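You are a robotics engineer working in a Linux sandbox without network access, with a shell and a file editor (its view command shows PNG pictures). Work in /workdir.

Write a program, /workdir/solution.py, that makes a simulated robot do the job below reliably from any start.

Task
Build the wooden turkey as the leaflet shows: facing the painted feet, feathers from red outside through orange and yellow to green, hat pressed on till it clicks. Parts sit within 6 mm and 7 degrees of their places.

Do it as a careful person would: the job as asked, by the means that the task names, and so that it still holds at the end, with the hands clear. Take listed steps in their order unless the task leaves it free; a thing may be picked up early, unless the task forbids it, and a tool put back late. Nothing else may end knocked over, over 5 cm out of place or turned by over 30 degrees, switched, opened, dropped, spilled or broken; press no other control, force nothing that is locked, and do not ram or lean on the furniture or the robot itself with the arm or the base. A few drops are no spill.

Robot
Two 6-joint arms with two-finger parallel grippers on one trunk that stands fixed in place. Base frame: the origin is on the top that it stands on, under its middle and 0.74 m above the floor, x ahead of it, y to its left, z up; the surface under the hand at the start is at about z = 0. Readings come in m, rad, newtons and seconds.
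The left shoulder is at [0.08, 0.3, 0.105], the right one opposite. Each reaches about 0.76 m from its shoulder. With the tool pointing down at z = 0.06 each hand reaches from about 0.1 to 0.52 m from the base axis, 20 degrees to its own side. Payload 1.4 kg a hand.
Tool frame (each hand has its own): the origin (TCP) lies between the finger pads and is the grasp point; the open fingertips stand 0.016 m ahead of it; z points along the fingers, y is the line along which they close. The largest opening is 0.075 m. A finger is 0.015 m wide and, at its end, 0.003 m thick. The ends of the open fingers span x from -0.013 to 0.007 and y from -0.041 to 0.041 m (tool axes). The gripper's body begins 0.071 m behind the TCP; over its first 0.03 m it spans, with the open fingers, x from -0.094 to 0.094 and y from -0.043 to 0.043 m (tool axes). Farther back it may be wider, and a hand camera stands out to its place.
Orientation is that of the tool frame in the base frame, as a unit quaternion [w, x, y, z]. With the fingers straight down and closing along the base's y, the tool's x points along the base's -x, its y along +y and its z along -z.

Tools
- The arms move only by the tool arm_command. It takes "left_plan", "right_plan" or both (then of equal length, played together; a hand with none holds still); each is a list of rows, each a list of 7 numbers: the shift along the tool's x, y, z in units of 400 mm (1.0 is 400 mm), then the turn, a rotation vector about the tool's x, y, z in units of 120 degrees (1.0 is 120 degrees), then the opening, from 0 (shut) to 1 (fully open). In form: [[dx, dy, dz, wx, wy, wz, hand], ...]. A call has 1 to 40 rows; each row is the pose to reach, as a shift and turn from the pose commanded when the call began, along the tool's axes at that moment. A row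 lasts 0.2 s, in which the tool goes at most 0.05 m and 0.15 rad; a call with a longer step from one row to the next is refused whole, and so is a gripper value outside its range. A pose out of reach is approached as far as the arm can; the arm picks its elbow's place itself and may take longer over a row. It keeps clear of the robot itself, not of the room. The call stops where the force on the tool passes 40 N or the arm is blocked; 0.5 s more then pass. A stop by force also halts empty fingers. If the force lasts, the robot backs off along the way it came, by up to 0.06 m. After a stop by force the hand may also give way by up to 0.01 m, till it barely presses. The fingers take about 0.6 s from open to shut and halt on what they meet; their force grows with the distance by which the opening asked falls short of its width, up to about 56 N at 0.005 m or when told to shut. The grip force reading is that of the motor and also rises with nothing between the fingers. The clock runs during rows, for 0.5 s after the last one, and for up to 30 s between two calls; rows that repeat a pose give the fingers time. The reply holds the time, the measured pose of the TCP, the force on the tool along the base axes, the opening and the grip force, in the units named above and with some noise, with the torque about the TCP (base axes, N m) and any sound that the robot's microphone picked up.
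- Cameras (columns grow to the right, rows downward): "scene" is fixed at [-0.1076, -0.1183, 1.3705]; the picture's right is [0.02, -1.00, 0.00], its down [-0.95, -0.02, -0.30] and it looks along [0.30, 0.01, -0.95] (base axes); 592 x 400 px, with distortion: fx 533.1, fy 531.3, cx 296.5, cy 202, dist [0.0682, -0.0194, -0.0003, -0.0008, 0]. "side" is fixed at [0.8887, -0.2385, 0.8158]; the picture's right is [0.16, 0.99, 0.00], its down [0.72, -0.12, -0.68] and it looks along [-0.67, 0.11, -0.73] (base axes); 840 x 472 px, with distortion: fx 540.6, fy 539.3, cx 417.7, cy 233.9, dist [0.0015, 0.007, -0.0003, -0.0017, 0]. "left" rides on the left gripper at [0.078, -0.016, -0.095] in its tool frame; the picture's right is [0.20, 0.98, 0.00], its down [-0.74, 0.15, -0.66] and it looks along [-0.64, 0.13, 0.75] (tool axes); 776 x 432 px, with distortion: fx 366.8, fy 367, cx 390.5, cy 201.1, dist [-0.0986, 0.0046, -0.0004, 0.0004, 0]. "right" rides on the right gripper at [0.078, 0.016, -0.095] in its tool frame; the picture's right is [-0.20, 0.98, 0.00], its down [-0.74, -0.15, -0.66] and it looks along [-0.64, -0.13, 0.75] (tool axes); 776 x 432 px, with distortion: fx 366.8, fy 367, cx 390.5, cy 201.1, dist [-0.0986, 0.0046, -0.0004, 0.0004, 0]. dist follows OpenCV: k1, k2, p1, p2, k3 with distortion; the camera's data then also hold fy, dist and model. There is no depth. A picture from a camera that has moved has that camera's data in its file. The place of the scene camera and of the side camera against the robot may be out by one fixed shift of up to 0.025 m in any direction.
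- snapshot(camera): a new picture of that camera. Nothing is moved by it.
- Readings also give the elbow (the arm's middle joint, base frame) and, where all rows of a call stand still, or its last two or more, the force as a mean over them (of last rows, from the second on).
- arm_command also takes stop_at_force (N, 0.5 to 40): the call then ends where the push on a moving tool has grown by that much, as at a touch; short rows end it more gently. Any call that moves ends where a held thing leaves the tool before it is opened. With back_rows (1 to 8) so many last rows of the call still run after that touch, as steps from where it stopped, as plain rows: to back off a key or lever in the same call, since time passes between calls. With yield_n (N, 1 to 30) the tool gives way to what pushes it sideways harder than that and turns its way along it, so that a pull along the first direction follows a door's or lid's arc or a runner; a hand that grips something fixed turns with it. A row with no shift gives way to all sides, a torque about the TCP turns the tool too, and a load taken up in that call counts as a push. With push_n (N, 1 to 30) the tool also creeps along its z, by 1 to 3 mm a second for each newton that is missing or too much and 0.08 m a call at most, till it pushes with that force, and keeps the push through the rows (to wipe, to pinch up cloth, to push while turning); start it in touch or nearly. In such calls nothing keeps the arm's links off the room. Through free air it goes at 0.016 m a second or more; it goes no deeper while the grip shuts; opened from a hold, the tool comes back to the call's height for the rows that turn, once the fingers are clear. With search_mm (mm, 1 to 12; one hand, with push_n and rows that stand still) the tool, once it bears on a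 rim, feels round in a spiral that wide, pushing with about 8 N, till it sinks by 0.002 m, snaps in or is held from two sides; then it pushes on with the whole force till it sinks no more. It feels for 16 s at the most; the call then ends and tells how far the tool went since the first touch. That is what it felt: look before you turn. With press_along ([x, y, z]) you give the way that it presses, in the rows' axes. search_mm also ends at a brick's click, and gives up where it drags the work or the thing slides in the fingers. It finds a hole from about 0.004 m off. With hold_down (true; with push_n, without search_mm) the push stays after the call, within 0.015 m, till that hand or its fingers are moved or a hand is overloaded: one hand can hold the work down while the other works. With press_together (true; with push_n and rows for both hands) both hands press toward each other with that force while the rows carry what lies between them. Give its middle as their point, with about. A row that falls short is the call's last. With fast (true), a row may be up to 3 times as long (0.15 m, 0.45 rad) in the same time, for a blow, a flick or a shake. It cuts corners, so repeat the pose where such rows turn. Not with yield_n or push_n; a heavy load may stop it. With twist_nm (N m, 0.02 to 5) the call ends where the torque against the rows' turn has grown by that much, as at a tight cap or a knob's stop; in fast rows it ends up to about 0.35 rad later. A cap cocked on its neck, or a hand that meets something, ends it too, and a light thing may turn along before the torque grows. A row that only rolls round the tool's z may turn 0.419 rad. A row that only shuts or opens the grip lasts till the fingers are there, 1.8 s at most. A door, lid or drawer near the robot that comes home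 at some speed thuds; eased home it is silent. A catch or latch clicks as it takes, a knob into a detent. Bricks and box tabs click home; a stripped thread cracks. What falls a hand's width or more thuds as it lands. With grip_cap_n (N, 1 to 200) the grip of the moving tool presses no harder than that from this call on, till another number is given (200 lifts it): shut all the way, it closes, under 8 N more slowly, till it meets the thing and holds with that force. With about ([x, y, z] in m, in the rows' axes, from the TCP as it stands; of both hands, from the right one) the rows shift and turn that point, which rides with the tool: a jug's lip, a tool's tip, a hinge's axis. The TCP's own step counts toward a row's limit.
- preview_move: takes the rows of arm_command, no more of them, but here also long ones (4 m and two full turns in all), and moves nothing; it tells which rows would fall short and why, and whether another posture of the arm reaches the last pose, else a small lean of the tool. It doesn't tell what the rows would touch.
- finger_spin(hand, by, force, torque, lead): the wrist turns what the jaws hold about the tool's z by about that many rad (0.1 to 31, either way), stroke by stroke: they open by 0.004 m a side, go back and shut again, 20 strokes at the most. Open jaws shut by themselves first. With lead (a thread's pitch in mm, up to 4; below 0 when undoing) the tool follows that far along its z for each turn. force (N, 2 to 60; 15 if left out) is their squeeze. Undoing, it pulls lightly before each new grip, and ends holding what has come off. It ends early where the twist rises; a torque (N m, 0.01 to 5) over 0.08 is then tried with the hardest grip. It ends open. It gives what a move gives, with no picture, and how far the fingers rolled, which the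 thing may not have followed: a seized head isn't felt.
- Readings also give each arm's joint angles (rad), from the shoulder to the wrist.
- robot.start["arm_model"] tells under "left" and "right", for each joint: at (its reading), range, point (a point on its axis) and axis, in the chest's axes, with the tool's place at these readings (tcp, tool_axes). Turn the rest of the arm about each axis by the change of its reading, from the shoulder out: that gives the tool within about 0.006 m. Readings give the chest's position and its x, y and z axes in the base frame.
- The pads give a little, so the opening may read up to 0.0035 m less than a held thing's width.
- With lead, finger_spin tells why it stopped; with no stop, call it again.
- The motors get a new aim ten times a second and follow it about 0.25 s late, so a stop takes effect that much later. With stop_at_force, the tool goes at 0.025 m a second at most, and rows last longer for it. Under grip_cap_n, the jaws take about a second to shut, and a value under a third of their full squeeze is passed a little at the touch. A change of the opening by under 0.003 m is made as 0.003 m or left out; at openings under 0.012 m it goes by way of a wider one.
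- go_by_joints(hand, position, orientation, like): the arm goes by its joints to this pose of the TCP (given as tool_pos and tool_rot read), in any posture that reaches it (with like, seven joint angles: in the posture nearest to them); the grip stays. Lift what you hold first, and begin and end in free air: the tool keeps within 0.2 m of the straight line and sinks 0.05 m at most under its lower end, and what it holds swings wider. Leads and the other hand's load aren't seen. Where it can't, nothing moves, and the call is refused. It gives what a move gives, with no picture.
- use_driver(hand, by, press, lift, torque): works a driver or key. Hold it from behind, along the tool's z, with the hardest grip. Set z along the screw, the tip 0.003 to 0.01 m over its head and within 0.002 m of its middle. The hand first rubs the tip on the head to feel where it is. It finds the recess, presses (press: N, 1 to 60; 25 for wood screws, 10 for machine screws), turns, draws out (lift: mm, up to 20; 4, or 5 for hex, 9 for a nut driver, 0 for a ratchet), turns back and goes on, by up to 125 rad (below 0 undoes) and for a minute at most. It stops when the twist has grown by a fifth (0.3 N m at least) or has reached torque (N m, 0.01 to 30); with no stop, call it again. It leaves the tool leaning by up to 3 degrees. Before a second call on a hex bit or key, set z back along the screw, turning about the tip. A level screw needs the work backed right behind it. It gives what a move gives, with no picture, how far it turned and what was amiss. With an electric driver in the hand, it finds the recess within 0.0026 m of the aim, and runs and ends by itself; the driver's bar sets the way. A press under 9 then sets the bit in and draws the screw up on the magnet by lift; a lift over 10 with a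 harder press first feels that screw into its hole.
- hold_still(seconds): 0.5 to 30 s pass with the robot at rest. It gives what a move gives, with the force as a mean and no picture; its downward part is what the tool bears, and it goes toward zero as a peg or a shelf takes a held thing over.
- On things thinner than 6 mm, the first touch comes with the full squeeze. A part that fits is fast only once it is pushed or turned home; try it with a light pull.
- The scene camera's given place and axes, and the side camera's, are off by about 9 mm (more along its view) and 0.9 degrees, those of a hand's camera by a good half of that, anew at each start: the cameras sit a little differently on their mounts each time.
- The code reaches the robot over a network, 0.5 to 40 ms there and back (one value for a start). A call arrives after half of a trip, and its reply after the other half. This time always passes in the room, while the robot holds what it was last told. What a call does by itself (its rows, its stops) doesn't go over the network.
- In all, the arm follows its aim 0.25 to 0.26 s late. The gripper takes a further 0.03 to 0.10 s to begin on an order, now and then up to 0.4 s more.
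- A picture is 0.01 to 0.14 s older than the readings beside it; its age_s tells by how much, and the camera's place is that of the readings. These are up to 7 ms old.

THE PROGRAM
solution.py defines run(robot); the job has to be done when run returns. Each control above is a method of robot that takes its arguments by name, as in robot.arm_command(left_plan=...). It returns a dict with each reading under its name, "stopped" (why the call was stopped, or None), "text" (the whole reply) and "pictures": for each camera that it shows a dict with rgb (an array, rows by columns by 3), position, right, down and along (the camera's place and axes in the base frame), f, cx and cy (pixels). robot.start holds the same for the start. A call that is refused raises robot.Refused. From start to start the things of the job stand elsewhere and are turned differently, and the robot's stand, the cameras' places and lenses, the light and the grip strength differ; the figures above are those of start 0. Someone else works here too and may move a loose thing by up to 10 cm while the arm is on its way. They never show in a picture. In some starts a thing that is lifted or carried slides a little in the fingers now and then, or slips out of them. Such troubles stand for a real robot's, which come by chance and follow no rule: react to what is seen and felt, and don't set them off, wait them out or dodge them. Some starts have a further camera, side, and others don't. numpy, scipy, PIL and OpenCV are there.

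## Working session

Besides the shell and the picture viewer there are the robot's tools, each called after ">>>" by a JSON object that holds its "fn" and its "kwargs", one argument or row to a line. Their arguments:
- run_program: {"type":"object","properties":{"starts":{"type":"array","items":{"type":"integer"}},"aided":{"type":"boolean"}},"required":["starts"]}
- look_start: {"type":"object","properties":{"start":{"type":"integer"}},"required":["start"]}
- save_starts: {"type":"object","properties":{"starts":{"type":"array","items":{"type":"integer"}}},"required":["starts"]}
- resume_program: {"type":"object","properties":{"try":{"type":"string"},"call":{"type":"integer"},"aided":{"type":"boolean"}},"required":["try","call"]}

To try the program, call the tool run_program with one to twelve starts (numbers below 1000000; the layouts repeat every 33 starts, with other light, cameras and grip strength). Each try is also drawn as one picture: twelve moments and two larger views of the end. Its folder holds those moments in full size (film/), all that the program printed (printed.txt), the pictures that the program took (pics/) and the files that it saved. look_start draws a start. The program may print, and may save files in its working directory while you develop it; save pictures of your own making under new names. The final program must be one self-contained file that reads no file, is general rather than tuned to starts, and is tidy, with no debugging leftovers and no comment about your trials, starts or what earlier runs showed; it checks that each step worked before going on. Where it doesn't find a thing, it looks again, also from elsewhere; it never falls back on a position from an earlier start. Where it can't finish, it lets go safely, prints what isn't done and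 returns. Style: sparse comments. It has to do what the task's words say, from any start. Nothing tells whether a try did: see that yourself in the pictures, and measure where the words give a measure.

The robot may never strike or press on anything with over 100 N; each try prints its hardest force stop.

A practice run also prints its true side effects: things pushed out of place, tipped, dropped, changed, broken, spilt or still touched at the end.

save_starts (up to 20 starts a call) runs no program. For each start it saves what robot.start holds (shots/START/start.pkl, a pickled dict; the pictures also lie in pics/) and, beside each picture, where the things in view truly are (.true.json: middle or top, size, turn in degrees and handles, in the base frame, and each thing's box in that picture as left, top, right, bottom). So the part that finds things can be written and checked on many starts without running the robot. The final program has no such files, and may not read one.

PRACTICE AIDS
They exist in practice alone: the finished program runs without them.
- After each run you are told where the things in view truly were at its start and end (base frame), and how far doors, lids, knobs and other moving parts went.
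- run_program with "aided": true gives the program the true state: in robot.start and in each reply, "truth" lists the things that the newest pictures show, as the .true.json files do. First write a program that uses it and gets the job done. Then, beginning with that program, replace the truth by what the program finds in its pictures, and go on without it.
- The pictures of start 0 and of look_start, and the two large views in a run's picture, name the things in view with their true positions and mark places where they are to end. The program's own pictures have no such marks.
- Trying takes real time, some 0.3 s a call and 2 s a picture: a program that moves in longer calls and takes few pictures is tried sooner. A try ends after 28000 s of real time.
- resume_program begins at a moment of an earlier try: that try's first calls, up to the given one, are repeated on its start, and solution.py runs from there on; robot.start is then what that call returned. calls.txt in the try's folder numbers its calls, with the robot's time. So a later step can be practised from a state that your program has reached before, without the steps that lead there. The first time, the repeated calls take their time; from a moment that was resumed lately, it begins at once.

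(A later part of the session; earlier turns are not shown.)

```bash
cd /workdir; cat src/g_space.py src/h_plan.py
```

```text
from f_find import *

# ---------------------------------------------------------------- free space and paths

SLAB = lump(box((-2000, 2000), (-2000, 2000), (-500, 0)))
SLACKS = (0, 0, 0.001, 0.001, 0.003, 0.003, 0.005, 0.006, 0.008, 0.01, 0.01)
FAR = 0.03
PARKED = np.array([0, -0.75, 1.85, 1.2, 0, 0])
RESTS = np.array([PARKED, [0, -0.35, 1.0, 0.4, 0, 0], [0.7, -0.75, 1.85, 1.2, 0, 0], [1.5, 0.1, 0.9, 0.4, 0, 0]])


def clearance(movers, obstacles, cap=FAR):
    """Least distance, up to cap, for each of n moments. Both lists hold (shape, pose, slack); movers have n poses."""
    out = np.full(len(movers[0][1]), cap)
    to_local = inv(np.array([np.broadcast_to(T, movers[0][1].shape) for _, T, _ in obstacles])
                   if any(T.ndim == 3 for _, T, _ in obstacles) else np.array([T[None] for _, T, _ in obstacles]))
    middles, halves, slacks = (np.array(c)[:, None] for c in zip(*[(s.middle, s.half, k) for s, _, k in obstacles]))
    for shape, T, slack in movers:
        centre = T[:, :3, :3] @ shape.middle + T[:, :3, 3]
        local = (to_local[..., :3, :3] @ centre[..., None])[..., 0] + to_local[..., :3, 3]
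        apart = np.linalg.norm(np.maximum(np.abs(local - middles) - halves, 0), axis=-1) - shape.radius - slack - slacks
        for m in np.flatnonzero((apart < out).any(1)):
            n = np.flatnonzero((apart[m] < out) & (out > -0.004))
            if len(n):
                M = (to_local[m, n] if to_local.shape[1] > 1 else to_local[m]) @ T[n]
                points = shape.probes @ np.swapaxes(M[:, :3, :3], 1, 2) + M[:, None, :3, 3]
                both = slack + slacks[m, 0]
                out[n] = np.minimum(out[n], obstacles[m][0].distance(points, cap + both).min(1) - both)
    return out


def slackened(shapes, extra=0.0):
    return [(s, T, k + extra) for (s, T), k in zip(shapes, SLACKS)]


class Space:
    """Where one arm is free to be. The other arm counts where it stands, unless alone is set."""

    def __init__(self, world, hand, alone=False, ignore=()):
        self.world, self.arm = world, world.arms[hand]
        self.other = other = world.arms[other_hand(hand)]
        self.things = [t for t in world.known() if t is not self.arm.held and t not in ignore and not (alone and t is other.held)]
        sides = np.concatenate([apply(t.pose(), t.shape.corners)[:, 1] for t in world.known() if t.parent is None] + [[0.39, -0.8]])
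        self.edges = sides.min() - 0.1, sides.max() + 0.07
        self.fixed = [(SLAB, np.eye(4), 0), (POLE, np.eye(4), 0.012), (FOOT_SHAPE, other.foot.local, 0.005),
                      (SLAB, frame(self.edges[0] * Y, Y, Z), 0), (SLAB, frame(self.edges[1] * Y, -Y, Z), 0),
                      (SLAB, frame(-0.25 * X, X, Z), 0)]
        if not alone:
            self.fixed += slackened(other.shapes(), 0.002)

    def obstacles(self, without=()):
        return self.fixed + [(t.shape, t.pose(), 0.012 if t.name == "leaflet" else 0) for t in self.things if t not in without]

    def of_arm(self, Q, width, cap=FAR, extra=()):
        """Clearance of the arm at true joint angles Q from the room and from itself."""
        frames = self.arm.frames(Q)
        shapes = slackened(arm_shapes(self.arm.hand, frames, width))
        out = clearance(shapes, self.obstacles() + list(extra), cap)
        own = [(LINK_SHAPES[1], frames[:, 1], -0.004), (FOOT_SHAPE, self.arm.foot.local, 0)]
        out = np.minimum(out, clearance(shapes[:8] + shapes[10:], own, cap) + 0.003)
        out = np.minimum(out, clearance(shapes[7:8], [(LINK_SHAPES[2], frames[:, 2], -0.015)], cap) + 0.003)
        ahead = (frames[:, 4, :2, 3] - self.arm.foot.local[:2, 3]) * np.column_stack([np.cos(Q[:, 0]), np.sin(Q[:, 0])])
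        return np.where(ahead.sum(1) > 0.05, out, -1)

    def of_load(self, Q, shape, local, cap=FAR):
        frames = self.arm.frames(Q)
        own = [(LINK_SHAPES[i], frames[:, i], 0) for i in (1, 2)] + [(FOOT_SHAPE, self.arm.foot.local, 0)]
        load = [(shape, frames[:, 6] @ local, 0)]
        return np.minimum(clearance(load, self.obstacles(), cap), clearance(load, own, cap))

    def at(self, Q, cap=FAR):
        out, held = self.of_arm(Q, self.arm.width, cap), self.arm.held
        return out if held is None else np.minimum(out, self.of_load(Q, held.shape, held.local, cap))

    def from_other(self, Q, cap):
        """Clearance from the other arm's links."""
        return clearance(slackened(self.arm.shapes(Q)), slackened(self.other.shapes())[6:], cap)

    def rests(self):
        """The postures in which the other arm can wait."""
        rests = RESTS * [Q_SIGN[self.arm.hand][0], 1, 1, 1, 1, 1]
        return rests[(Space(self.world, self.other.hand, alone=True).at(rests) > 0.02) | (rests[:, 0] == 0)]

    def from_rests(self, Q, cap):
        """Clearance from the other arm in each of its waiting postures."""
        shapes = slackened(self.arm.shapes(Q))
        return np.array([clearance(shapes, slackened(self.other.shapes(rest)), cap) for rest in self.rests])

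    def path(self, goal, margin, growth, barred):
        """Corners of a free path in joint space from where the arm is that stays away from the barred angles, or None."""
        start, rng = self.arm.angles(), self.world.rng
        ends = np.array([start, goal])
        offsets = self.arm.errors[:6]
        low, high = Q_LOW + np.maximum(offsets, 0) + 0.06, Q_HIGH + np.minimum(offsets, 0) - 0.06
        rules = [(self.at, margin, growth), (self.from_other, 3 * margin, 1.25 * growth)]
        rules += [(lambda Q, cap, q=q: np.minimum(sweep(Q - q), cap), 0.12, 0.3) for q in barred]
        rules = [(measure, wanted, slope, measure(ends, wanted) - 0.0015) for measure, wanted, slope in rules]

        def reach(a, b):
            """The share of the way from a to b that is free; near the ends, less clearance will do."""
            Q = between(a, b)
            for part in np.array_split(np.arange(len(Q)), len(Q) // 25 + 1):
                gone = sweep(Q[part, None] - ends)
                blocked = np.any([measure(Q[part], wanted + 0.001) < np.minimum((at_ends + slope * gone).min(1), wanted)
                                  for measure, wanted, slope, at_ends in rules], 0)
                if blocked.any():
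                    return max(part[blocked.argmax()] - 2, 0) / len(Q)
            return 1.0

        def shorten(corners):
            out = corners[:1]
            while len(corners) > 1:
                k = next(k for k in range(len(corners) - 1, 0, -1) if k == 1 or reach(corners[0], corners[k]) == 1)
                corners = corners[k:]
                out.append(corners[0])
            return out

        if reach(start, goal) == 1:
            return [start, goal]
        trees = [[[start]], [[goal]]]
        for attempt in range(400):
            grown, met = trees[attempt % 2], trees[1 - attempt % 2]
            aim = self.escape(grown[0][0], attempt // 2, low, high)
            if aim is None:
                mix = rng.uniform(0, 1, 6)
                aim = np.clip(mix * start + (1 - mix) * goal + rng.normal(size=6) * (0.3 + attempt / 250) - 0.3 * np.eye(6)[1], low, high)
            branch = grown[0] if attempt < 10 else min(grown, key=lambda b: sweep(b[-1] - aim))
            share = reach(branch[-1], aim)
            if share * sweep(aim - branch[-1]) < 0.02:
                continue
            branch = branch + [branch[-1] + share * (aim - branch[-1])]
            grown.append(branch)
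            for other in sorted(met, key=lambda b: sweep(b[-1] - branch[-1]))[:2]:
                if reach(branch[-1], other[-1]) == 1:
                    corners = branch + other[::-1]
                    return shorten(corners if attempt % 2 == 0 else corners[::-1])
        return None

    def escape(self, q, attempt, low, high):
        """Likely first moves out of a tight place."""
        if attempt in (0, 3):
            return np.clip(q - np.eye(6)[1] * (0.5 + 0.1 * attempt), low, high)
        if attempt in (1, 2, 4):
            T = self.arm.frames(q)[6]
            out, room = self.arm.solve(shifted(T, 0.08 * {1: Z, 2: -T[:3, 2], 4: unit(FOOT[self.arm.hand] * Y - T[:3, 3] * Y) + Z / 2}[attempt]))
            return np.clip(out, low, high) if room > -0.3 else None
        return None


def sweep(change):
    """About how far parts of the arm move for a change of the joint angles."""
    return np.linalg.norm(change * [0.5, 0.5, 0.45, 0.3, 0.25, 0.16], axis=-1)


def between(a, b, spacing=0.014):
    return np.linspace(a, b, int(sweep(b - a) / spacing) + 2)
from g_space import *

# ---------------------------------------------------------------- choosing grasps

STANDOFF = 0.055
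HOVER = 0.014
HANDOVER_COST = 1.6
HANDOVER_GAPE = 0.02
HAT_FORCES = range(6, 37, 3)
SQUARE = [(np.eye(4), 0)]
ASKEW = SQUARE + [(pose(-0.003 * Z, rot(axis * rad(a * way))), a / 10) for axis, a in ((X, 7), (X, 14), (Z, 18)) for way in (1, -1)]


def squeeze_cost(room, clear):
    """Cost of little room to the joints' ends and little clearance; infinite where there is too little."""
    cost = (np.maximum(0.3 - room, 0) / 0.2) ** 2 + (np.maximum(0.008 - clear, 0) / 0.005) ** 2
    return np.where((room > 0.03) & (clear > 0.0012), cost, np.inf)


class Hold:
    """One way for a hand to hold a part at a site: the tool stands at site @ turn @ grasp, and comes and goes by back."""

    def __init__(self, hand, grasp, turn, cost, opening=OPENING, back=None):
        self.hand, self.grasp, self.turn, self.cost, self.opening, self.back = hand, grasp, turn, cost, opening, back

    def tool(self, site):
        return site @ self.turn @ self.grasp.pose

    def key(self):
        return self.hand, self.grasp


class Site:
    """A pose where a part stands or is to stand, and the straight way out of it."""

    def __init__(self, thing, T, socket=None, seating=False):
        self.thing, self.pose, self.seating = thing, T, seating
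        self.axis = Z if socket is None else socket[:3, 2]
        self.rise = 0.012 if socket is None else max(thing.kind.tenon, thing.kind.depth) + HOVER
        self.force = 24 if seating and thing.name == "hat" else 0


def site_of(thing):
    return Site(thing, thing.pose(), thing.parent and thing.parent.pose() @ thing.socket)


def holds(world, site, hand, grasps, grace=0.0, skews=SQUARE):
    """The ways in which the hand can reach a site with these grasps, take or leave the part and go, cheapest first."""
    thing, arm = site.thing, world.arms[hand]
    space = Space(world, hand, alone=True, ignore=[thing])
    options = [Hold(hand, g, t @ g.pose @ skew_ @ inv(g.pose), g.cost + cost) for g in grasps for t in thing.kind.turns for skew_, cost in skews]
    tools = np.array([h.tool(site.pose) for h in options])
    stages = [arm.solve(shifted(tools, site.axis * site.rise * s)) for s in (0, 0.5, 1)]
    room = np.min([r for _, r in stages], 0) + 20 * grace
    if site.force:
        pressed = stages[0][0] + joint_loads(arm.frames(stages[0][0]), site.pose[:3, 3], -site.force * site.axis) / STIFFNESS
        room = np.minimum(room, np.minimum(pressed - Q_LOW, Q_HIGH - pressed).min(1) + 0.1)
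    slant = (1 + tools[:, :3, 2] @ site.axis) * (0.9 if site.seating else 0.3)
    out = []
    for width in {g.width for g in grasps}:
        k = np.flatnonzero((room > 0.03) & [h.grasp.width == width for h in options])
        clear = np.full(len(k), 0.012)
        for Q, _ in stages:
            if len(k):
                clear = np.minimum(clear, space.of_arm(Q[k], width, 0.012) + grace)
                k, clear = k[clear > 0.0012], clear[clear > 0.0012]
        best = np.full(len(k), np.inf)
        for gape in (0.03, 0.016, 0.008) + ((0.004,) if site.seating else ()):
            opening = min(width + gape, OPENING)
            for way, length in ((0, STANDOFF), (1, STANDOFF), (0, 0.6 * STANDOFF), (6, STANDOFF), (1, 0.6 * STANDOFF)):
                j = np.flatnonzero(best > squeeze_cost(room[k], clear) + 1.0)
                if not len(j):
                    continue
                T = tools[k[j]]
                back = unit(-T[:, :3, 2] + way * 1.5 * site.axis) * length
                solved = [arm.solve(shifted(T, back * s)) for s in (0, 0.3, 0.6, 1)]
                free = space.of_arm(np.concatenate([q for q, _ in solved]), opening, 0.012, [(thing.shape, site.pose, -0.002)])
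                free = free.reshape(4, -1).min(0) + grace
                costs = squeeze_cost(np.minimum(room[k[j]], solved[-1][1] + 0.06 + 20 * grace), np.minimum(clear[j], free))
                costs += 0.1 * min(way, 2) + 10 * (STANDOFF - length) + 8 * (0.03 - gape)
                for i, cost, b in zip(j, costs, back):
                    if cost < best[i]:
                        best[i], options[k[i]].opening, options[k[i]].back = cost, opening, b
        k, best = k[np.isfinite(best)], best[np.isfinite(best)]
        if len(k):
            leaving = arm.solve(shifted(tools[k], np.array([options[i].back for i in k])))[0]
            crowd = space.from_rests(np.concatenate([stages[0][0][k], stages[2][0][k], leaving]), 0.06).reshape(-1, 3, len(k)).min(1).max(0)
            for i, cost in zip(k[crowd > 0.01], (best + ((0.06 - crowd) / 0.025) ** 2)[crowd > 0.01]):
                options[i].cost += cost + slant[i] + world.ill_fame(hand, tools[i])
                out.append(options[i])
    return sorted(out, key=lambda h: h.cost)


class Meeting:
    """A pose of the part at which one hand passes it to the other."""

    def __init__(self, site, giver, taker):
        self.site, self.giver, self.taker = site, giver, taker


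def coming(hand, T, width):
    """The open gripper's shapes on its way to the poses T."""
    backed = np.concatenate([T @ pose(-Z * d) for d in (0, 0.02, 0.04)])
    return slackened(hand_shapes(hand, backed, min(width + HANDOVER_GAPE, OPENING)))


def apart(hold, others):
    """Clearance between a gripper and others of one width on the same part, whichever of the two comes or goes."""
    hand, width = others[0].hand, others[0].grasp.width
    T = inv(np.array([h.tool(np.eye(4)) for h in others])) @ hold.tool(np.eye(4))
    out = clearance(coming(hand, inv(T), width), slackened(hand_shapes(hold.hand, np.eye(4), hold.grasp.width)), 0.012).reshape(3, -1).min(0)
    k = np.flatnonzero(out > 0.003)
    if len(k):
        leaving = clearance(coming(hold.hand, T[k], hold.grasp.width), slackened(hand_shapes(hand, np.eye(4), width)), 0.012)
        out[k] = np.minimum(out[k], leaving.reshape(3, -1).min(0))
    return out


def meeting(world, thing, giver, taker):
    """A pose of the part that both hands reach well, or None."""
    count, rng = 3000, world.rng
    sites = np.tile(np.eye(4), (count, 1, 1))
    sites[:, :3, :3] = Rotation.random(count, rng).as_matrix()
    sites[:, :3, 3] = rng.uniform([0.2, -0.14, 0.2], [0.46, 0.14, 0.42], (count, 3))
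    k, room, angles = np.arange(count), np.full(count, 0.45), {}
    for hold in (giver, taker):
        for back in (0, STANDOFF):
            q, r = world.arms[hold.hand].solve(hold.tool(sites[k]) @ pose(-Z * back))
            angles[hold.hand, back] = np.zeros((count, 6))
            angles[hold.hand, back][k], room[k] = q, np.minimum(room[k], r)
            k = k[room[k] > 0.1]
    k = k[np.argsort(-room[k] + 0.3 * sites[k, 2, 3])[:14]]
    if not len(k):
        return None
    clear = np.full(len(k), 0.025)
    for hold, other in ((giver, taker), (taker, giver)):
        space = Space(world, hold.hand, alone=True, ignore=[thing])
        standing = slackened(space.other.shapes(angles[other.hand, 0][k]))
        for back in (0, STANDOFF):
            Q = angles[hold.hand, back][k]
            clear = np.minimum(clear, space.of_arm(Q, hold.grasp.width + HANDOVER_GAPE, 0.025))
            clear = np.minimum(clear, clearance(slackened(space.arm.shapes(Q))[8:], standing, 0.025))
        clear = np.minimum(clear, clearance([(thing.shape, sites[k], 0)], space.obstacles() + standing[8:], 0.025))
    best = np.argmax(np.minimum(clear, 0.02) * 20 + room[k] - 9 * (clear < 0.01))
    return Meeting(sites[k[best]], giver, taker) if clear[best] >= 0.01 else None


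def partners(thing, hold, grasps):
    """Holds of the other hand to or from which the part can be passed, turned against this one, each at that cost."""
    hold, turns = Hold(hold.hand, hold.grasp, np.eye(4), 0), thing.kind.turns[::max(1, len(thing.kind.turns) // 4)]
    options = [Hold(other_hand(hold.hand), g, t, g.cost + HANDOVER_COST) for g in grasps for t in turns
               if (t @ g.pose)[:3, 2] @ hold.grasp.pose[:3, 2] < 0.5]
    for width in {h.grasp.width for h in options}:
        group = [h for h in options if h.grasp.width == width]
        for partner, clear in zip(group, apart(hold, group)):
            partner.cost += float(squeeze_cost(1, clear - 0.002))
    return [h for h in options if np.isfinite(h.cost)]


class Route:
    """How a part gets from a first hold, through any meetings of the hands, to the hold that sets it in."""

    def __init__(self, cost, thing, first, meetings, last):
        self.cost, self.thing, self.first, self.meetings, self.last = cost, thing, first, meetings, last


def route(world, starts, ends):
    """The cheapest route found from any of the starts (pairs of part and hold) to any of the ends, or None."""
    firsts = {}
    for thing, hold in sorted(starts, key=lambda s: s[1].cost):
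        firsts.setdefault(hold.key(), (thing, hold))
    if not firsts:
        return None
    sample, heap, settled, order = starts[0][0], [], set(), itertools.count()
    grasps = {hand: list(dict.fromkeys(sample.kind.grasps + [g for h, g in firsts if h == hand])) for hand in HANDS}
    ranked, seconds = [hold for _, hold in firsts.values()], {}
    for hold in ranked[:4] + ranked[4::len(ranked) // 8 + 1]:
        for partner in partners(sample, hold, grasps[other_hand(hold.hand)]):
            seconds.setdefault(partner.key(), hold.cost + partner.cost - partner.grasp.cost)
    hands = {hand for hand, _ in firsts}

    def push(cost, hold, taker, meetings, last):
        """Queue a hold with the cost from it to the end, by that and a guess at the cost of getting to it."""
        first, entry = firsts.get(hold.key()), (cost, hold, taker, meetings, last)
        if first:
            heapq.heappush(heap, (cost + first[1].cost - hold.grasp.cost, next(order), first, entry))
        guess = seconds.get(hold.key(), ranked[0].cost + HANDOVER_COST * (2.6 if hold.hand in hands else 3.3))
        heapq.heappush(heap, (cost + guess, next(order), None, entry))

    for end in ends:
        push(end.cost, end, None, [], end)
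    effort = 0
    while heap and effort < 300:
        total, _, first, (cost, hold, taker, meetings, last) = heapq.heappop(heap)
        if hold.key() in settled and not first:
            continue
        effort += 1
        if taker:
            taker = Hold(taker.hand, taker.grasp, inv(hold.turn), 0, min(taker.grasp.width + HANDOVER_GAPE, OPENING))
            meetings = [meeting(world, sample, Hold(hold.hand, hold.grasp, np.eye(4), 0), taker)] + meetings
        if None in meetings:
            continue
        if first:
            return Route(total, *first, meetings, last)
        settled.add(hold.key())
        for giver in partners(sample, hold, grasps[other_hand(hold.hand)]):
            push(cost + giver.cost, giver, hold, meetings, last)
    return None


class Step:
    """One step of the leaflet: a kind of part goes into a socket of another."""

    def __init__(self, world, name, owner, mouth):
        self.world, self.name, self.kind, self.owner = world, name, KINDS[name], owner
        self.socket, self.failures = self.kind.home(mouth), 0

    def pose(self):
        return self.owner.pose() @ self.socket

    def part(self):
        """The part that sits in this place, if any."""
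        for thing in self.world.named(self.name):
            if thing.known() and thing.parent is self.owner:
                shift = np.linalg.norm(thing.middle() - apply(self.pose(), thing.shape.middle))
                if shift < 0.0055 and min(gap(thing.local @ t, self.socket)[1] for t in self.kind.turns) < rad(6.5 if self.name != "hat" else 10):
                    return thing
        return None

    def ends(self, thing, hand, grasps, grace=0.0):
        return holds(self.world, Site(thing, self.pose(), self.pose(), True), hand, grasps, grace)

    def route_from_rest(self, parts):
        """The best route for one of these parts from where it is; fingers may come askew to a loose one if need be."""
        ends = [h for hand in HANDS for h in self.ends(parts[0], hand, self.kind.grasps)]
        best = None
        for grace, skews in ((0, SQUARE), (0, ASKEW), (0.002, ASKEW)):
            if best is None or best.first.cost > 2.5 and not grace:
                starts = [(t, h) for t in parts for hand in HANDS
                          for h in holds(self.world, site_of(t), hand, self.kind.grasps, grace, SQUARE if t.parent else skews)]
                best = route(self.world, starts, ends) or best
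        return best

    def route_from_hand(self, arm):
        thing = arm.held
        actual = Grasp(inv(thing.local), arm.grasp.width, arm.grasp.cost)
        start = [(thing, Hold(arm.hand, actual, np.eye(4), actual.cost))]
        direct = self.ends(thing, arm.hand, [actual]) or self.ends(thing, arm.hand, [actual], 0.002)
        return route(self.world, start, direct + [h for hand in HANDS for h in self.ends(thing, hand, self.kind.grasps)])


def build_steps(world):
    stand, tail, body, head = (world.named(n)[0] for n in ("stand", "tail", "body", "head"))
    steps = [("tail", stand, TAIL_SLOT), ("body", stand, BODY_SLOT)] + [("wing", body, s) for s in WING_SOCKETS]
    steps += [("head", body, NECK_SOCKET), ("hat", head, HAT_SEAT)]
    steps += [(FEATHERS[3 - abs(k)], tail, FAN_SOCKETS[k]) for k in (-3, 3, -2, 2, -1, 1, 0)]
    return [Step(world, *s) for s in steps]
```

```bash
cd /workdir; cat dev/dbg.py; cat dev/S dev/L dev/M dev/j4.py dev/j2.py; ls runs | tail -8; ls runs/032_start4 | head -20
```

```text
"""dev-only wrappers: logging, overlays, recording"""
import sys; sys.path.insert(0,'/workdir/src'); sys.path.insert(0,'/workdir/dev')
from k_job import *
import k_job,pickle,time,os,traceback,functools
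from dv import overlay,compare,tname
np.set_printoptions(precision=1,suppress=True,linewidth=250)
LOG=open('log.txt','a')
def log(*a): print(*a,file=LOG,flush=True)
class Rob:
    def __init__(s,robot,n=0): s.r=robot; s.start=robot.start; s.Refused=robot.Refused; s.n=n; s.rec=[]; s.t0=time.time(); s.spent=0; s.truth=robot.start.get('truth')
    def __getattr__(s,name):
        f=getattr(s.r,name)
        def call(**kw):
            t=time.time(); s.n+=1
            try: out=f(**kw)
            except s.Refused as e: log('  REFUSED',s.n,name,str(e)[:400]); s.rec.append((s.n,name,kw,e.args)); raise
            s.spent+=time.time()-t
            if name=='preview_move':
                if 'every row' not in out['text']: log('  PREVIEW',out['text'][:300])
            elif name!='snapshot':
                extra=[l for l in out['text'].split('\n') if not l.startswith(('left_','right_','chest','t:','left joints allow','right joints allow'))]
                if out['stopped'] or extra: log('  REPLY',s.n,out['stopped'],'|',' / '.join(extra)[:400])
            rec=dict(out)
            if name=='snapshot': rec['pictures']={c:dict(p,rgb=cv2.imencode('.png',p['rgb'])[1]) for c,p in out['pictures'].items()}
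            else: rec.pop('pictures',None)
            s.rec.append((s.n,name,kw,rec))
            if name=='snapshot' and out.get('truth'): s.truth=out['truth']
            return out
        return call
class Dbg(Builder):
    pics=True
    def look(s,camera,*a,**k):
        s.world.last={}
        v=super().look(camera,*a,**k); n=s.robot.n
        log(f'  look {n} {camera}',' '.join(f"{t.name}{'+' if r else '-' if r is False else '?'}{s.world.last[t]}" for t,r in s.seen.items() if s.world.last.get(t) and (not r or isinstance(t.parent,Arm) or s.world.last[t].count('(')>1 and int(s.world.last[t][1:].split('/')[0])<62)),f'[{sum(bool(r) for r in s.seen.values())} seen]')
        if s.pics: cv2.imwrite(f'v{n:04d}_{camera}.jpg',overlay(s.world,v,1.5),[1,80])
        return v
    def carry_out(s,step):
        log(f'=== step {s.steps.index(step)} {step.name} call {s.robot.n} t={s.reply["t"]} real {time.time()-s.robot.t0:.0f}'); s.save(f'{s.robot.n}')
        try: return super().carry_out(step)
        except (Mishap,s.robot.Refused) as e: log('!!! MISHAP call',s.robot.n,e); raise
    def recover(s):
        log(f' > recover call {s.robot.n}',[(t.name,t.misses,t.found) for t in s.world.things if t.misses or not t.found]); s.save(f'{s.robot.n}r')
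        try: return super().recover()
        except (Mishap,s.robot.Refused) as e: log('!!! MISHAP in recover call',s.robot.n,e); raise
    def save(s,tag):
        r=s.robot; s.robot=None; rep=s.reply; s.reply={k:v for k,v in rep.items() if k!='pictures'}
        pickle.dump(s,open(f'state_{tag}.pkl','wb'),protocol=5) if False else Pk(open(f'state_{tag}.pkl','wb')).dump(s); s.robot=r; s.reply=rep
REG={}
for n,k in KINDS.items():
    REG['k'+n]=k; REG['s'+n]=k.shape
IDS={id(v):k for k,v in REG.items()}
class Pk(pickle.Pickler):
    def persistent_id(s,o): return IDS.get(id(o))
class Un(pickle.Unpickler):
    def persistent_load(s,k): return REG[k]
def hd(h): return f'{h.hand} at {h.grasp.pose[:3,3]*1000} z{(h.grasp.pose[:3,2]*10).round()} w{h.grasp.width*1000:.0f} open{h.opening*1000:.0f} cost{h.cost:.1f}'
def traced(name,fmt):
    f=getattr(Builder,name,None)
    if f is None: return
    def g(s,*a,**k):
        log(f' > {name} call {s.robot.n}',fmt(s,*a,**k)); return f(s,*a,**k)
    setattr(Dbg,name,g)
traced('pick',lambda s,t,h:f'{t.name} {t.middle()*1000} {hd(h)} {t.tints if t.name in FEATHERS else ""}')
traced('hand_over',lambda s,t,m:f'{t.name} to {hd(m.taker)} site {m.site[:3,3]*1000}')
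traced('seat',lambda s,st,t,h:f'{t.name} {hd(h)}')
traced('hunt',lambda s,*a:str([t.name for t in s.world.things if not t.found]))
traced('confirm',lambda s,ts,*a:str([t.name for t in ts]))
traced('press',lambda s,h,l,f:f'{f} F {s.reply.get(h+"_wrist_force")}')
for n in ('set_down','find_in_hand','let_go','helper_view','finish','overview'): traced(n,lambda s,*a,**k:'')
def tip_offset(s,step,thing):
    o=Builder.tip_offset(s,step,thing); arm=thing.parent
    R=(inv(step.pose())@thing.pose())[:3,:3]; R=min((R@t[:3,:3] for t in thing.kind.turns),key=lambda r:-np.trace(r))
    log(f'    tip call {s.robot.n}',o*1000,'rot',np.degrees(rotvec(R)),'sd',np.sqrt(np.diag(s.tip_doubt(step,thing)))*1000,'F',s.reply.get(getattr(arm,'hand','left')+'_wrist_force'))
    return o
Dbg.tip_offset=tip_offset
def shortfall(s,hand,goal,axis):
    o=Builder.shortfall(s,hand,goal,axis); log(f'    shortfall call {s.robot.n} {o*1000:.1f} F',s.reply.get(hand+'_wrist_force')); return o
Dbg.shortfall=shortfall
_fit=World.fit
def fit(s,view,thing):
    f=_fit(s,view,thing)
    if not hasattr(s,'last'): s.last={}
    if f.size>=10: s.last[thing]=s.last.get(thing,'')+f'({f.support*100:.0f}/{f.painted*100:.0f},{f.size:.0f},s{f.stray:.0f},x{f.surprise:.0f})'
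    return f
World.fit=fit
_find=Finder.find
def find(s,thing,*a,**k):
    old=thing.middle() if thing.found else None; r=_find(s,thing,*a,**k)
    if r and (old is not None or s.view.name in HANDS or getattr(s.world,'surveyed',0)): log(f'  FOUND {thing.name} in {s.view.name} at',thing.middle()*1000,'z',thing.pose()[:3,2],'in',getattr(thing.parent,'name',None),'was',None if old is None else old*1000)
    return r
Finder.find=find
_cf=World.check_face
def check_face(s,view,head):
    v=head.face_votes; T=head.pose(); _cf(s,view,head)
    if gap(T,head.pose())[1]>1: log('    face FLIPPED')
    elif head.face_votes<v: log('    face vote AGAINST',head.face_votes)
World.check_face=check_face
_so=World.sort_feathers
def sort_feathers(s):
    n=[t.name for t in s.things]; _so(s)
    if n!=[t.name for t in s.things]: log('  RENAMED',[(a,t.name,t.found,t.tints) for a,t in zip(n,s.things) if a!=t.name])
World.sort_feathers=sort_feathers
def report(b,truth):
    out,W=compare(b.world,truth)
    log('missing',[t.name for t in b.world.things if not t.found],' '.join(f'{t.name}{e[0]}{e[1]:.1f},{e[2]:.1f}' for t,e in out.items() if np.abs(e[0]).max()>2.5 or abs(e[1])>3 or abs(e[2])>3))
def dump(b): pickle.dump(dict(start=b.robot.start,rec=b.robot.rec),open('rec.pkl','wb'))
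def load(run,call):
    import glob
    return Un(open(glob.glob(f'/workdir/runs/{run}*/state_{call}.pkl')[0],'rb')).load()
def resume(robot,run,call):
    b=load(run,call); b.robot=Rob(robot,int(str(call).rstrip('r'))); return b
_sf=World.see_fingers
def see_fingers(s,view,arm):
    before=inv(s.cameras[view.name].pose())@arm.pose(); f=_sf(s,view,arm)
    if f.size: log(f'    fingers {arm.hand} in {view.name} ({f.support*100:.0f}/{f.painted*100:.0f},{f.size:.0f},s{f.stray:.0f},x{f.surprise:.0f}) moved',unstep(inv(before)@inv(s.cameras[view.name].pose())@arm.pose())*1000)
    return f
World.see_fingers=see_fingers
def whole(robot,state=None,limit=None):
    b=resume(robot,*state) if state else Dbg(Rob(robot))
    try:
        if not state:
            try: b.survey()
            except (Mishap,robot.Refused) as e: log('!!! MISHAP in survey',e)
            log('survey done; missing',[t.name for t in b.world.things if not t.found]); b.world.surveyed=1
        elif str(state[1]).endswith('r'):
            try: b.recover()
            except Mishap: pass
        if limit: b.steps=b.steps[:limit]
        b.build(); b.finish()
    except Exception: log(traceback.format_exc())
    for s in b.steps:
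        t=s.part()
        if t: log('END',s.name,f'{np.linalg.norm(t.middle()-apply(s.pose(),t.shape.middle))*1000:.1f}mm {math.degrees(min(gap(t.local@u,s.socket)[1] for u in t.kind.turns)):.1f}deg')
        else: log('END',s.name,'NOT DONE')
    b.save(f'{b.robot.n}'); dump(b); log('time',round(time.time()-b.robot.t0),round(b.robot.spent),b.robot.n,b.reply['t'],'click',b.hat_clicked)
#!/bin/bash
# summary of a batch
cd /workdir/runs; p=${1:-$(ls | tail -1 | cut -c1-3)}
for d in $p*; do echo "## $d $(grep '^time' $d/log.txt) ho $(grep -c '> hand_over' $d/log.txt) helper $(grep -c '> helper' $d/log.txt) short $(grep shortfall $d/log.txt | awk '{printf "%.0f ",$4}')"
grep -E "MISHAP|Traceback|Error|NOT DONE|REFUSED|RENAMED|FOUND|heard: t|missing \['" $d/log.txt | cut -c1-${W:-150} | head -${N:-12}; done
#!/bin/bash
cd /workdir/runs; d=${1:-$(ls | tail -1)}; echo $d; cut -c1-${W:-200} $d*/log.txt
#!/usr/bin/env python3
"""M run cols scale call call ... -> /tmp/m.jpg (overlays; suffix r = raw picture)"""
import sys,glob; sys.path.insert(0,'/workdir/dev')
from mont import *
run,cols,scale,*calls=sys.argv[1:]
d=glob.glob(f'/workdir/runs/{run}*')[0]
fs=[glob.glob(f'{d}/v{int(c):04d}_*.jpg')[0] for c in calls]
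cv2.imwrite('/tmp/m.jpg',mont(fs,int(cols),float(scale),calls),[1,88])
import sys,glob,os,pickle; sys.path.insert(0,'/workdir/src')
from a_base import *
np.set_printoptions(precision=1,suppress=True,linewidth=250)
def quat(out,hand): return pose(out[hand+'_tool_pos'],Rotation.from_quat(np.roll(out[hand+'_tool_rot'],-1)).as_matrix())
def series(run,hand):
    D=pickle.load(open(glob.glob(f'/workdir/runs/{run}*/rec.pkl')[0],'rb')); aim=None; S=[]
    for n,name,kw,out in D['rec']:
        if not isinstance(out,dict): continue
        if name=='go_by_joints' and kw['hand']==hand:
            aim=pose(kw['position'],Rotation.from_quat(np.roll(kw['orientation'],-1)).as_matrix()); C=inverse(hand,aim)[0][None]
        elif name=='arm_command' and hand+'_plan' in kw and aim is not None:
            P=np.array([aim@step(np.array(r[:6])*([0.4]*3+[rad(120)]*3)) for r in kw[hand+'_plan']]); aim=P[-1]; C=inverse(hand,P)[0]
        else: continue
        q=joints_of(hand,out[hand+'_joint angles']); fr=link_frames(hand,q)
        w=0.0004/np.array([0.0001]*3+[0.001]*3); J=w[:,None]*adjoint(inv(fr[6]))@joint_twists(fr)
        q=q+np.linalg.solve(np.eye(6)+J.T@J,J.T@(w*unstep(inv(fr[6])@quat(out,hand))))
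        S.append(dict(n=n,name=name,C=C,q=q,g=gravity_torques(link_frames(hand,q)),t=out['t'],w=out[hand+'_gripper_width']))
    return S
if __name__=='__main__':
    run,hand,a,b=sys.argv[1:5]; S=series(run,hand)
    for p,s in zip(S,S[1:]):
        if int(a)<=s['n']<=int(b): print(s['n'],len(s['C']),'dcmd',((s['C'][-1]-p['C'][-1])*1000).round(),'dq',((s['q']-p['q'])*1000).round(),'e',((s['C'][-1]-s['q'])*1000).round(),'g',s['g'])
import sys,glob,os,pickle; sys.path.insert(0,'/workdir/src')
from a_base import *
np.set_printoptions(precision=1,suppress=True,linewidth=250)
run,hand,a,b=sys.argv[1:5]
rec=pickle.load(open(glob.glob(f'/workdir/runs/{run}*/rec.pkl')[0],'rb'))['rec']
T0=None
for n,name,kw,out in rec:
    if int(a)<=n<=int(b) and name not in('preview_move','snapshot') and isinstance(out,dict):
        T=pose(out[hand+'_tool_pos'],Rotation.from_quat(np.roll(out[hand+'_tool_rot'],-1)).as_matrix())
        if T0 is None: T0=T
        print(n,name,len(kw.get(hand+'_plan',[])),'d',(T[:3,3]-T0[:3,3])*1000,'r',np.degrees(rotvec(T[:3,:3]@T0[:3,:3].T)),'F',out[hand+'_wrist_force'],'M',out[hand+'_torque'],'w',out[hand+'_gripper_width']); T0=T
030_start1
031_start1
032_start1
032_start2
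032_start3
032_start4
032_start5
032_start6
calls.txt
film
film.png
log.txt
pics
printed.txt
rec.pkl
solution.py
state_137.pkl
state_141.pkl
state_141r.pkl
state_145.pkl
state_145r.pkl
state_149.pkl
state_149r.pkl
state_216r.pkl
state_217.pkl
state_22.pkl
state_221r.pkl
state_222.pkl
```

```bash
cd /workdir; N=30 dev/S 032; dev/L 032_start4 | grep -v fingers | sed -n '/step 1 body/,$p' | head -90
```

```text
## 032_start1 time 1180 1070 758 920.9 click True ho 3 helper 4 short 2 0 0 2 1 1 0 -1 1 2 
!!! MISHAP call 349 the right arm is held up
!!! MISHAP call 392 the left arm is held up
!!! MISHAP call 554 the right arm is held up
!!! MISHAP call 560 the left arm is held up
!!! MISHAP call 671 the left arm is held up
## 032_start2 time 614 520 450 502.2 click False ho 4 helper 0 short 1 -1 -2 
survey done; missing ['body']
  FOUND body in right at [ 213.1 -363.3   52.9] z [-0. -0.  1.] in None was None
!!! MISHAP call 301 the left arm is held up
!!! MISHAP call 340 the hat is not as it was thought to be
!!! MISHAP call 349 the hat is not as it was thought to be
!!! MISHAP call 358 the hat is not as it was thought to be
!!! MISHAP call 367 the hat is not as it was thought to be
!!! MISHAP call 378 the hat is not as it was thought to be
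!!! MISHAP call 387 the hat is not as it was thought to be
!!! MISHAP call 398 the hat is not as it was thought to be
!!! MISHAP call 411 the hat is not as it was thought to be
!!! MISHAP call 422 the hat is not as it was thought to be
!!! MISHAP call 433 the hat is not as it was thought to be
!!! MISHAP call 444 the hat is not as it was thought to be
END hat NOT DONE
END red NOT DONE
END red NOT DONE
END orange NOT DONE
END orange NOT DONE
END yellow NOT DONE
END yellow NOT DONE
END green NOT DONE
## 032_start3 time 1427 1298 1008 1193.5 click True ho 8 helper 3 short 3 4 3 -2 6 0 0 0 2 9 10 9 9 11 7 10 9 7 9 7 10 -3 14 12 14 13 -1 
!!! MISHAP call 303 the left arm is held up
!!! MISHAP call 307 the left arm is held up
!!! MISHAP call 311 the left arm is held up
!!! MISHAP call 315 the left arm is held up
!!! MISHAP call 319 the left arm is held up
!!! MISHAP call 323 the left arm is held up
!!! MISHAP call 553 the orange is not as it was thought to be
!!! MISHAP call 596 the fingers shut to 41 mm on the orange
!!! MISHAP call 617 the fingers shut to 38 mm on the orange
  FOUND orange in left at [234.2 220.1   3. ] z [0.4 0.9 0. ] in None was None
!!! MISHAP call 646 the orange is not as it was thought to be
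!!! MISHAP call 653 the orange is not as it was thought to be
!!! MISHAP call 697 the left arm is held up
!!! MISHAP call 702 the left arm is held up
!!! MISHAP call 841 the yellow sticks in the quiver
!!! MISHAP call 897 the left arm was stopped: stopped in row 16 (left hand): the arm was blocked (forearm on something outside); the commanded pose is
## 032_start4 time 338 296 256 280.1 click False ho 3 helper 0 short 4 1 
  FOUND hat in left at [457.8 -49.9  14.8] z [-0. -0.  1.] in None was [460.9 -44.2  16.5]
!!! MISHAP call 141 the left arm is held up
!!! MISHAP call 145 the left arm is held up
!!! MISHAP call 149 the left arm is held up
!!! MISHAP call 216 the left arm is held up
!!! MISHAP call 221 the left arm is held up
!!! MISHAP call 226 the left arm is held up
!!! MISHAP call 231 the left arm is held up
!!! MISHAP call 236 the left arm is held up
!!! MISHAP call 241 the left arm is held up
!!! MISHAP call 246 the left arm is held up
!!! MISHAP call 251 the left arm is held up
END wing NOT DONE
END wing NOT DONE
END head NOT DONE
END hat NOT DONE
END red NOT DONE
END red NOT DONE
END orange NOT DONE
END orange NOT DONE
END yellow NOT DONE
END yellow NOT DONE
END green NOT DONE
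## 032_start5 time 1387 1257 939 1119.1 click True ho 9 helper 6 short 0 -0 2 4 -2 -1 -2 -1 2 -2 
  FOUND hat in left at [ 154.6 -180.    14.9] z [-0. -0.  1.] in None was None
!!! MISHAP call 189 the left arm is held up
!!! MISHAP call 292 the left arm is held up
!!! MISHAP call 401 the left arm is held up
!!! MISHAP call 438 the left arm is held up
!!! MISHAP call 444 the left arm is held up
!!! MISHAP call 448 the left arm is held up
!!! MISHAP call 452 the left arm is held up
!!! MISHAP call 456 the left arm is held up
!!! MISHAP call 460 the left arm is held up
!!! MISHAP call 464 the left arm is held up
!!! MISHAP call 593 the left arm is held up
!!! MISHAP call 599 the left arm is held up
!!! MISHAP call 603 the left arm is held up
!!! MISHAP call 607 the left arm is held up
!!! MISHAP call 709 the orange does not go home
!!! MISHAP call 753 the left arm is held up
!!! MISHAP call 757 the left arm is held up
!!! MISHAP call 761 the left arm is held up
!!! MISHAP call 765 the left arm is held up
!!! MISHAP call 769 the left arm is held up
!!! MISHAP call 773 the left arm is held up
!!! MISHAP call 777 the left arm is held up
!!! MISHAP call 841 the left arm is held up
!!! MISHAP call 888 the left arm is held up
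!!! MISHAP call 927 the left arm is held up
## 032_start6 time 846 768 667 688.9 click False ho 2 helper 8 short 1 -1 -2 
!!! MISHAP call 367 the wing does not go in
!!! MISHAP call 551 no free way for the right arm
!!! MISHAP call 559 no free way for the right arm
!!! MISHAP call 563 the right arm cannot follow the way planned
!!! MISHAP call 573 no free way for the right arm
!!! MISHAP call 583 the fingers shut to 42 mm on the hat
!!! MISHAP call 603 the fingers shut to 0 mm on the hat
  FOUND hat in side at [ 205.2 -270.    16.5] z [ 0.9 -0.3 -0.3] in None was None
!!! MISHAP call 618 the hat is not as it was thought to be
!!! MISHAP call 627 the hat is not as it was thought to be
!!! MISHAP call 641 no free way for the right arm
!!! MISHAP call 648 the hat is not as it was thought to be
!!! MISHAP call 661 the hat is not as it was thought to be
END hat NOT DONE
END red NOT DONE
END red NOT DONE
END orange NOT DONE
END orange NOT DONE
END yellow NOT DONE
END yellow NOT DONE
END green NOT DONE
=== step 1 body call 58 t=74.7 real 91
 > pick call 58 body [ 161.  -448.6   18. ] right at [ 0.   0.  -8.5] z[ 0. 10. -0.] w40 open70 cost2.2 
  look 63 right  [5 seen]
  look 66 right wing?(58/56,99,s1,x3)(58/57,99,s1,x3)(67/66,104,s7,x1) [3 seen]
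  look 73 right rack+(61/60,100,s1,x1)(60/59,100,s1,x1)(86/84,98,s13,x0) body+(98/98,180,s5,x1) [4 seen]
 > hand_over call 73 body to left at [-22.5   0.   55. ] z[ 9.  0. -5.] w36 open56 cost0.0 site [448.1 -24.5 407.7]
  look 80 right body+(99/99,180,s1,x0) [4 seen]
  look 81 left body+(77/77,220,s3,x8)(76/76,220,s3,x8)(93/93,221,s20,x2) [1 seen]
  look 84 right body+(99/99,171,s3,x1) [4 seen]
  look 85 left body+(94/82,180,s1,x7) [1 seen]
  look 94 left body+(86/68,202,s2,x1) [1 seen]
 > seat call 94 body left at [-25.1   0.   53.8] z[ 9. -0. -5.] w36 open52 cost1.3
  look 99 left body+(80/66,202,s1,x0) [4 seen]
    tip call 99 [-1.6 -2.  16.2] rot [-0.1 -0.3 -0. ] sd [0.3 0.3 0.2] F [-0.5, 2.7, -2.5]
    tip call 101 [-0.9  1.2  1.4] rot [ 0.2 -0.1 -0.1] sd [0.7 0.9 0.8] F [-0.3, -1.7, -0.7]
  look 102 left body+(77/62,202,s1,x0)(77/62,202,s1,x0)(77/62,201,s9,x0) [4 seen]
    tip call 102 [-0.   1.7  1.6] rot [ 0.4 -0.2 -0.1] sd [0.3 0.2 0.2] F [-0.3, -1.7, -0.7]
    tip call 104 [-1.  -0.6  5.7] rot [-0.3  0.1  0.1] sd [0.5 0.6 0.5] F [-0.5, 0.1, -0.2]
  look 105 left body+(83/70,202,s1,x0) [4 seen]
    tip call 105 [-0.5 -0.5  5.9] rot [-0.4 -0.   0.2] sd [0.3 0.2 0.2] F [-0.5, 0.1, -0.2]
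    tip call 107 [ 0.   0.4 -2.2] rot [ 0.1 -0.2 -0.1] sd [0.5 0.7 0.6] F [0.4, -0.3, 0.9]
    tip call 109 [ 0.2  0.2 -4.4] rot [-0.  -0.3 -0.1] sd [0.6 0.8 0.7] F [0.2, 0.6, -0.8]
    tip call 113 [-0.9 -0.7  1.9] rot [-0.1  0.1 -0.1] sd [2.7 2.7 0.9] F [-0.3, -0.8, 0.3]
  look 114 left body+(82/66,202,s1,x0) wing?(87/87,10,s1,x0)(87/87,10,s1,x0) [4 seen]
    tip call 114 [-0.7 -1.3  2. ] rot [-0.3  0.1  0. ] sd [0.3 0.2 0.1] F [-0.3, -0.8, 0.3]
    tip call 116 [-1.2  0.5  1.9] rot [0.2 0.2 0. ] sd [0.4 0.4 0.3] F [-0.1, -1.5, -0.5]
  look 117 left body+(81/66,202,s1,x0) [5 seen]
    tip call 117 [-1.2  0.4  1.9] rot [ 0.3  0.2 -0.1] sd [0.2 0.2 0.1] F [-0.1, -1.5, -0.5]
    tip call 119 [-0.8 -0.2  3.6] rot [ 0.1  0.1 -0.1] sd [0.3 0.2 0.2] F [0.8, -3.5, -0.2]
  look 120 left rack+(39/31,147,s1,x0)(97/97,148,s0,x16)(97/97,151,s5,x2) body+(78/65,202,s1,x0)(78/65,202,s1,x0)(86/73,138,s9,x1) [4 seen]
    tip call 120 [-1.   0.3  2.5] rot [ 0.3  0.2 -0.2] sd [0.2 0.2 0.1] F [0.8, -3.5, -0.2]
    tip call 122 [-0.4 -0.7 -3.6] rot [-0.   0.  -0.2] sd [0.5 0.6 0.6] F [-0.2, 0.0, -0.4]
    tip call 124 [-0.5 -0.1 -7.8] rot [-0.  -0.  -0.1] sd [0.6 0.8 0.7] F [-1.2, -0.3, 0.3]
  look 128 left body+(80/67,210,s1,x0) wing+(36/35,60,s1,x4)(59/41,56,s1,x6)(39/39,49,s7,x1) [6 seen]
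    tip call 128 [  0.1  -0.7 -10.9] rot [-0.1 -0.2  0.1] sd [0.2 0.2 0.1] F [0.6, -0.4, -1.2]
  look 132 left body+(76/63,209,s1,x0)(76/63,209,s1,x0)(92/74,133,s9,x1) [6 seen]
    tip call 132 [  0.3  -0.8 -13.2] rot [-0.2 -0.3  0.1] sd [0.2 0.1 0.1] F [0.9, -0.2, 0.9]
 > let_go call 132 
  look 137 left  [6 seen]
=== step 2 wing call 137 t=165.0 real 205
 > pick call 137 wing [ 297.8 -398.1   32.4] right at [ 4.  0. 21.] z[  0.   0. -10.] w6 open36 cost0.2 
!!! MISHAP call 141 the left arm is held up
 > recover call 141 []
=== step 2 wing call 141 t=173.5 real 211
 > pick call 141 wing [ 297.8 -398.1   32.4] right at [ 4.  0. 21.] z[  0.   0. -10.] w6 open36 cost0.2 
!!! MISHAP call 145 the left arm is held up
 > recover call 145 []
=== step 2 wing call 145 t=177.0 real 214
 > pick call 145 wing [ 268.9 -503.4   32.2] right at [ 4.  0. 21.] z[  0.   0. -10.] w6 open36 cost0.2 
!!! MISHAP call 149 the left arm is held up
 > recover call 149 []
=== step 2 wing call 149 t=180.4 real 217
 > pick call 149 wing [ 297.8 -398.1   32.4] right at [ 4.  0. 21.] z[-7.  0. -7.] w6 open36 cost0.3 
  look 156 right wing?(57/46,118,s1,x1)(57/46,118,s1,x1)(48/41,117,s8,x0) [2 seen]
  look 159 right wing+(58/38,106,s1,x1)(59/38,106,s1,x1)(71/45,104,s10,x1) [3 seen]
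    shortfall call 165 0.6 F [-0.5, -0.4, -1.9]
  look 166 right wing?(54/48,48,s0,x0)(54/48,48,s0,x0)(61/55,48,s3,x0) wing?(54/54,97,s2,x1)(54/54,97,s2,x1)(55/55,98,s14,x1) [1 seen]
 > hand_over call 166 wing to left at [48.  0. 14.] z[ 3.  0. 10.] w6 open26 cost0.0 site [457.3   4.3 324.4]
  look 173 right wing+(65/65,110,s2,x1)(65/65,113,s2,x1)(74/74,102,s14,x1) [1 seen]
  look 174 left wing?(57/43,30,s0,x0)(57/43,30,s0,x0)(64/48,34,s1,x0) wing+(85/84,142,s2,x5) [6 seen]
  look 177 right wing+(71/70,111,s1,x0)(71/70,111,s1,x0)(70/68,114,s14,x2) [1 seen]
  look 178 left wing+(83/77,131,s1,x2) [7 seen]
  look 189 left wing+(74/72,136,s2,x5)(74/73,136,s2,x5)(87/84,136,s16,x1) [7 seen]
 > hand_over call 189 wing to right at [ 4.  0. 21.] z[10.  0. -3.] w6 open26 cost0.0 site [437.8  98.4 326.7]
  look 198 left wing+(69/51,135,s1,x0)(69/51,135,s1,x0)(64/46,138,s17,x0) [1 seen]
  look 199 right wing?(51/35,105,s1,x2)(47/33,106,s1,x2)(41/41,103,s5,x11) [0 seen]
  look 202 left wing+(69/47,135,s1,x0)(69/47,135,s1,x0)(62/47,137,s16,x0) [1 seen]
  look 203 right wing?(54/51,117,s1,x1)(54/52,117,s1,x1)(39/39,109,s7,x12) [0 seen]
  look 212 right wing?(54/43,104,s1,x1)(54/43,104,s1,x1)(28/23,97,s5,x5) [0 seen]
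 > seat call 212 wing right at [ 3.8  0.  22.6] z[10.  0. -3.] w6 open36 cost0.7
!!! MISHAP call 216 the left arm is held up
 > recover call 216 []
  look 217 right wing?(56/45,106,s1,x1)(56/45,106,s1,x1)(55/41,105,s5,x5) [0 seen]
=== step 2 wing call 217 t=254.5 real 303
 > seat call 217 wing right at [ 3.8  0.  22.6] z[10.  0. -3.] w6 open36 cost1.5
!!! MISHAP call 221 the left arm is held up
 > recover call 221 []
  look 222 right wing?(58/47,106,s1,x2)(56/46,105,s1,x1)(34/23,96,s5,x8) [0 seen]
=== step 2 wing call 222 t=257.8 real 308
 > seat call 222 wing right at [ 3.8  0.  22.6] z[10.  0. -3.] w6 open36 cost2.3
!!! MISHAP call 226 the left arm is held up
 > recover call 226 []
  look 227 right wing?(53/42,105,s1,x1)(54/43,105,s1,x1)(32/22,96,s5,x8) [0 seen]
=== step 2 wing call 227 t=261.1 real 312
 > seat call 227 wing right at [ 3.8  0.  22.6] z[10.  0. -3.] w6 open36 cost3.1
!!! MISHAP call 231 the left arm is held up
 > recover call 231 []
  look 232 right wing?(57/45,105,s1,x2)(57/45,105,s1,x2)(31/23,96,s5,x8) [0 seen]
=== step 2 wing call 232 t=264.4 real 317
 > seat call 232 wing right at [ 3.8  0.  22.6] z[10.  0. -3.] w6 open36 cost3.9
```

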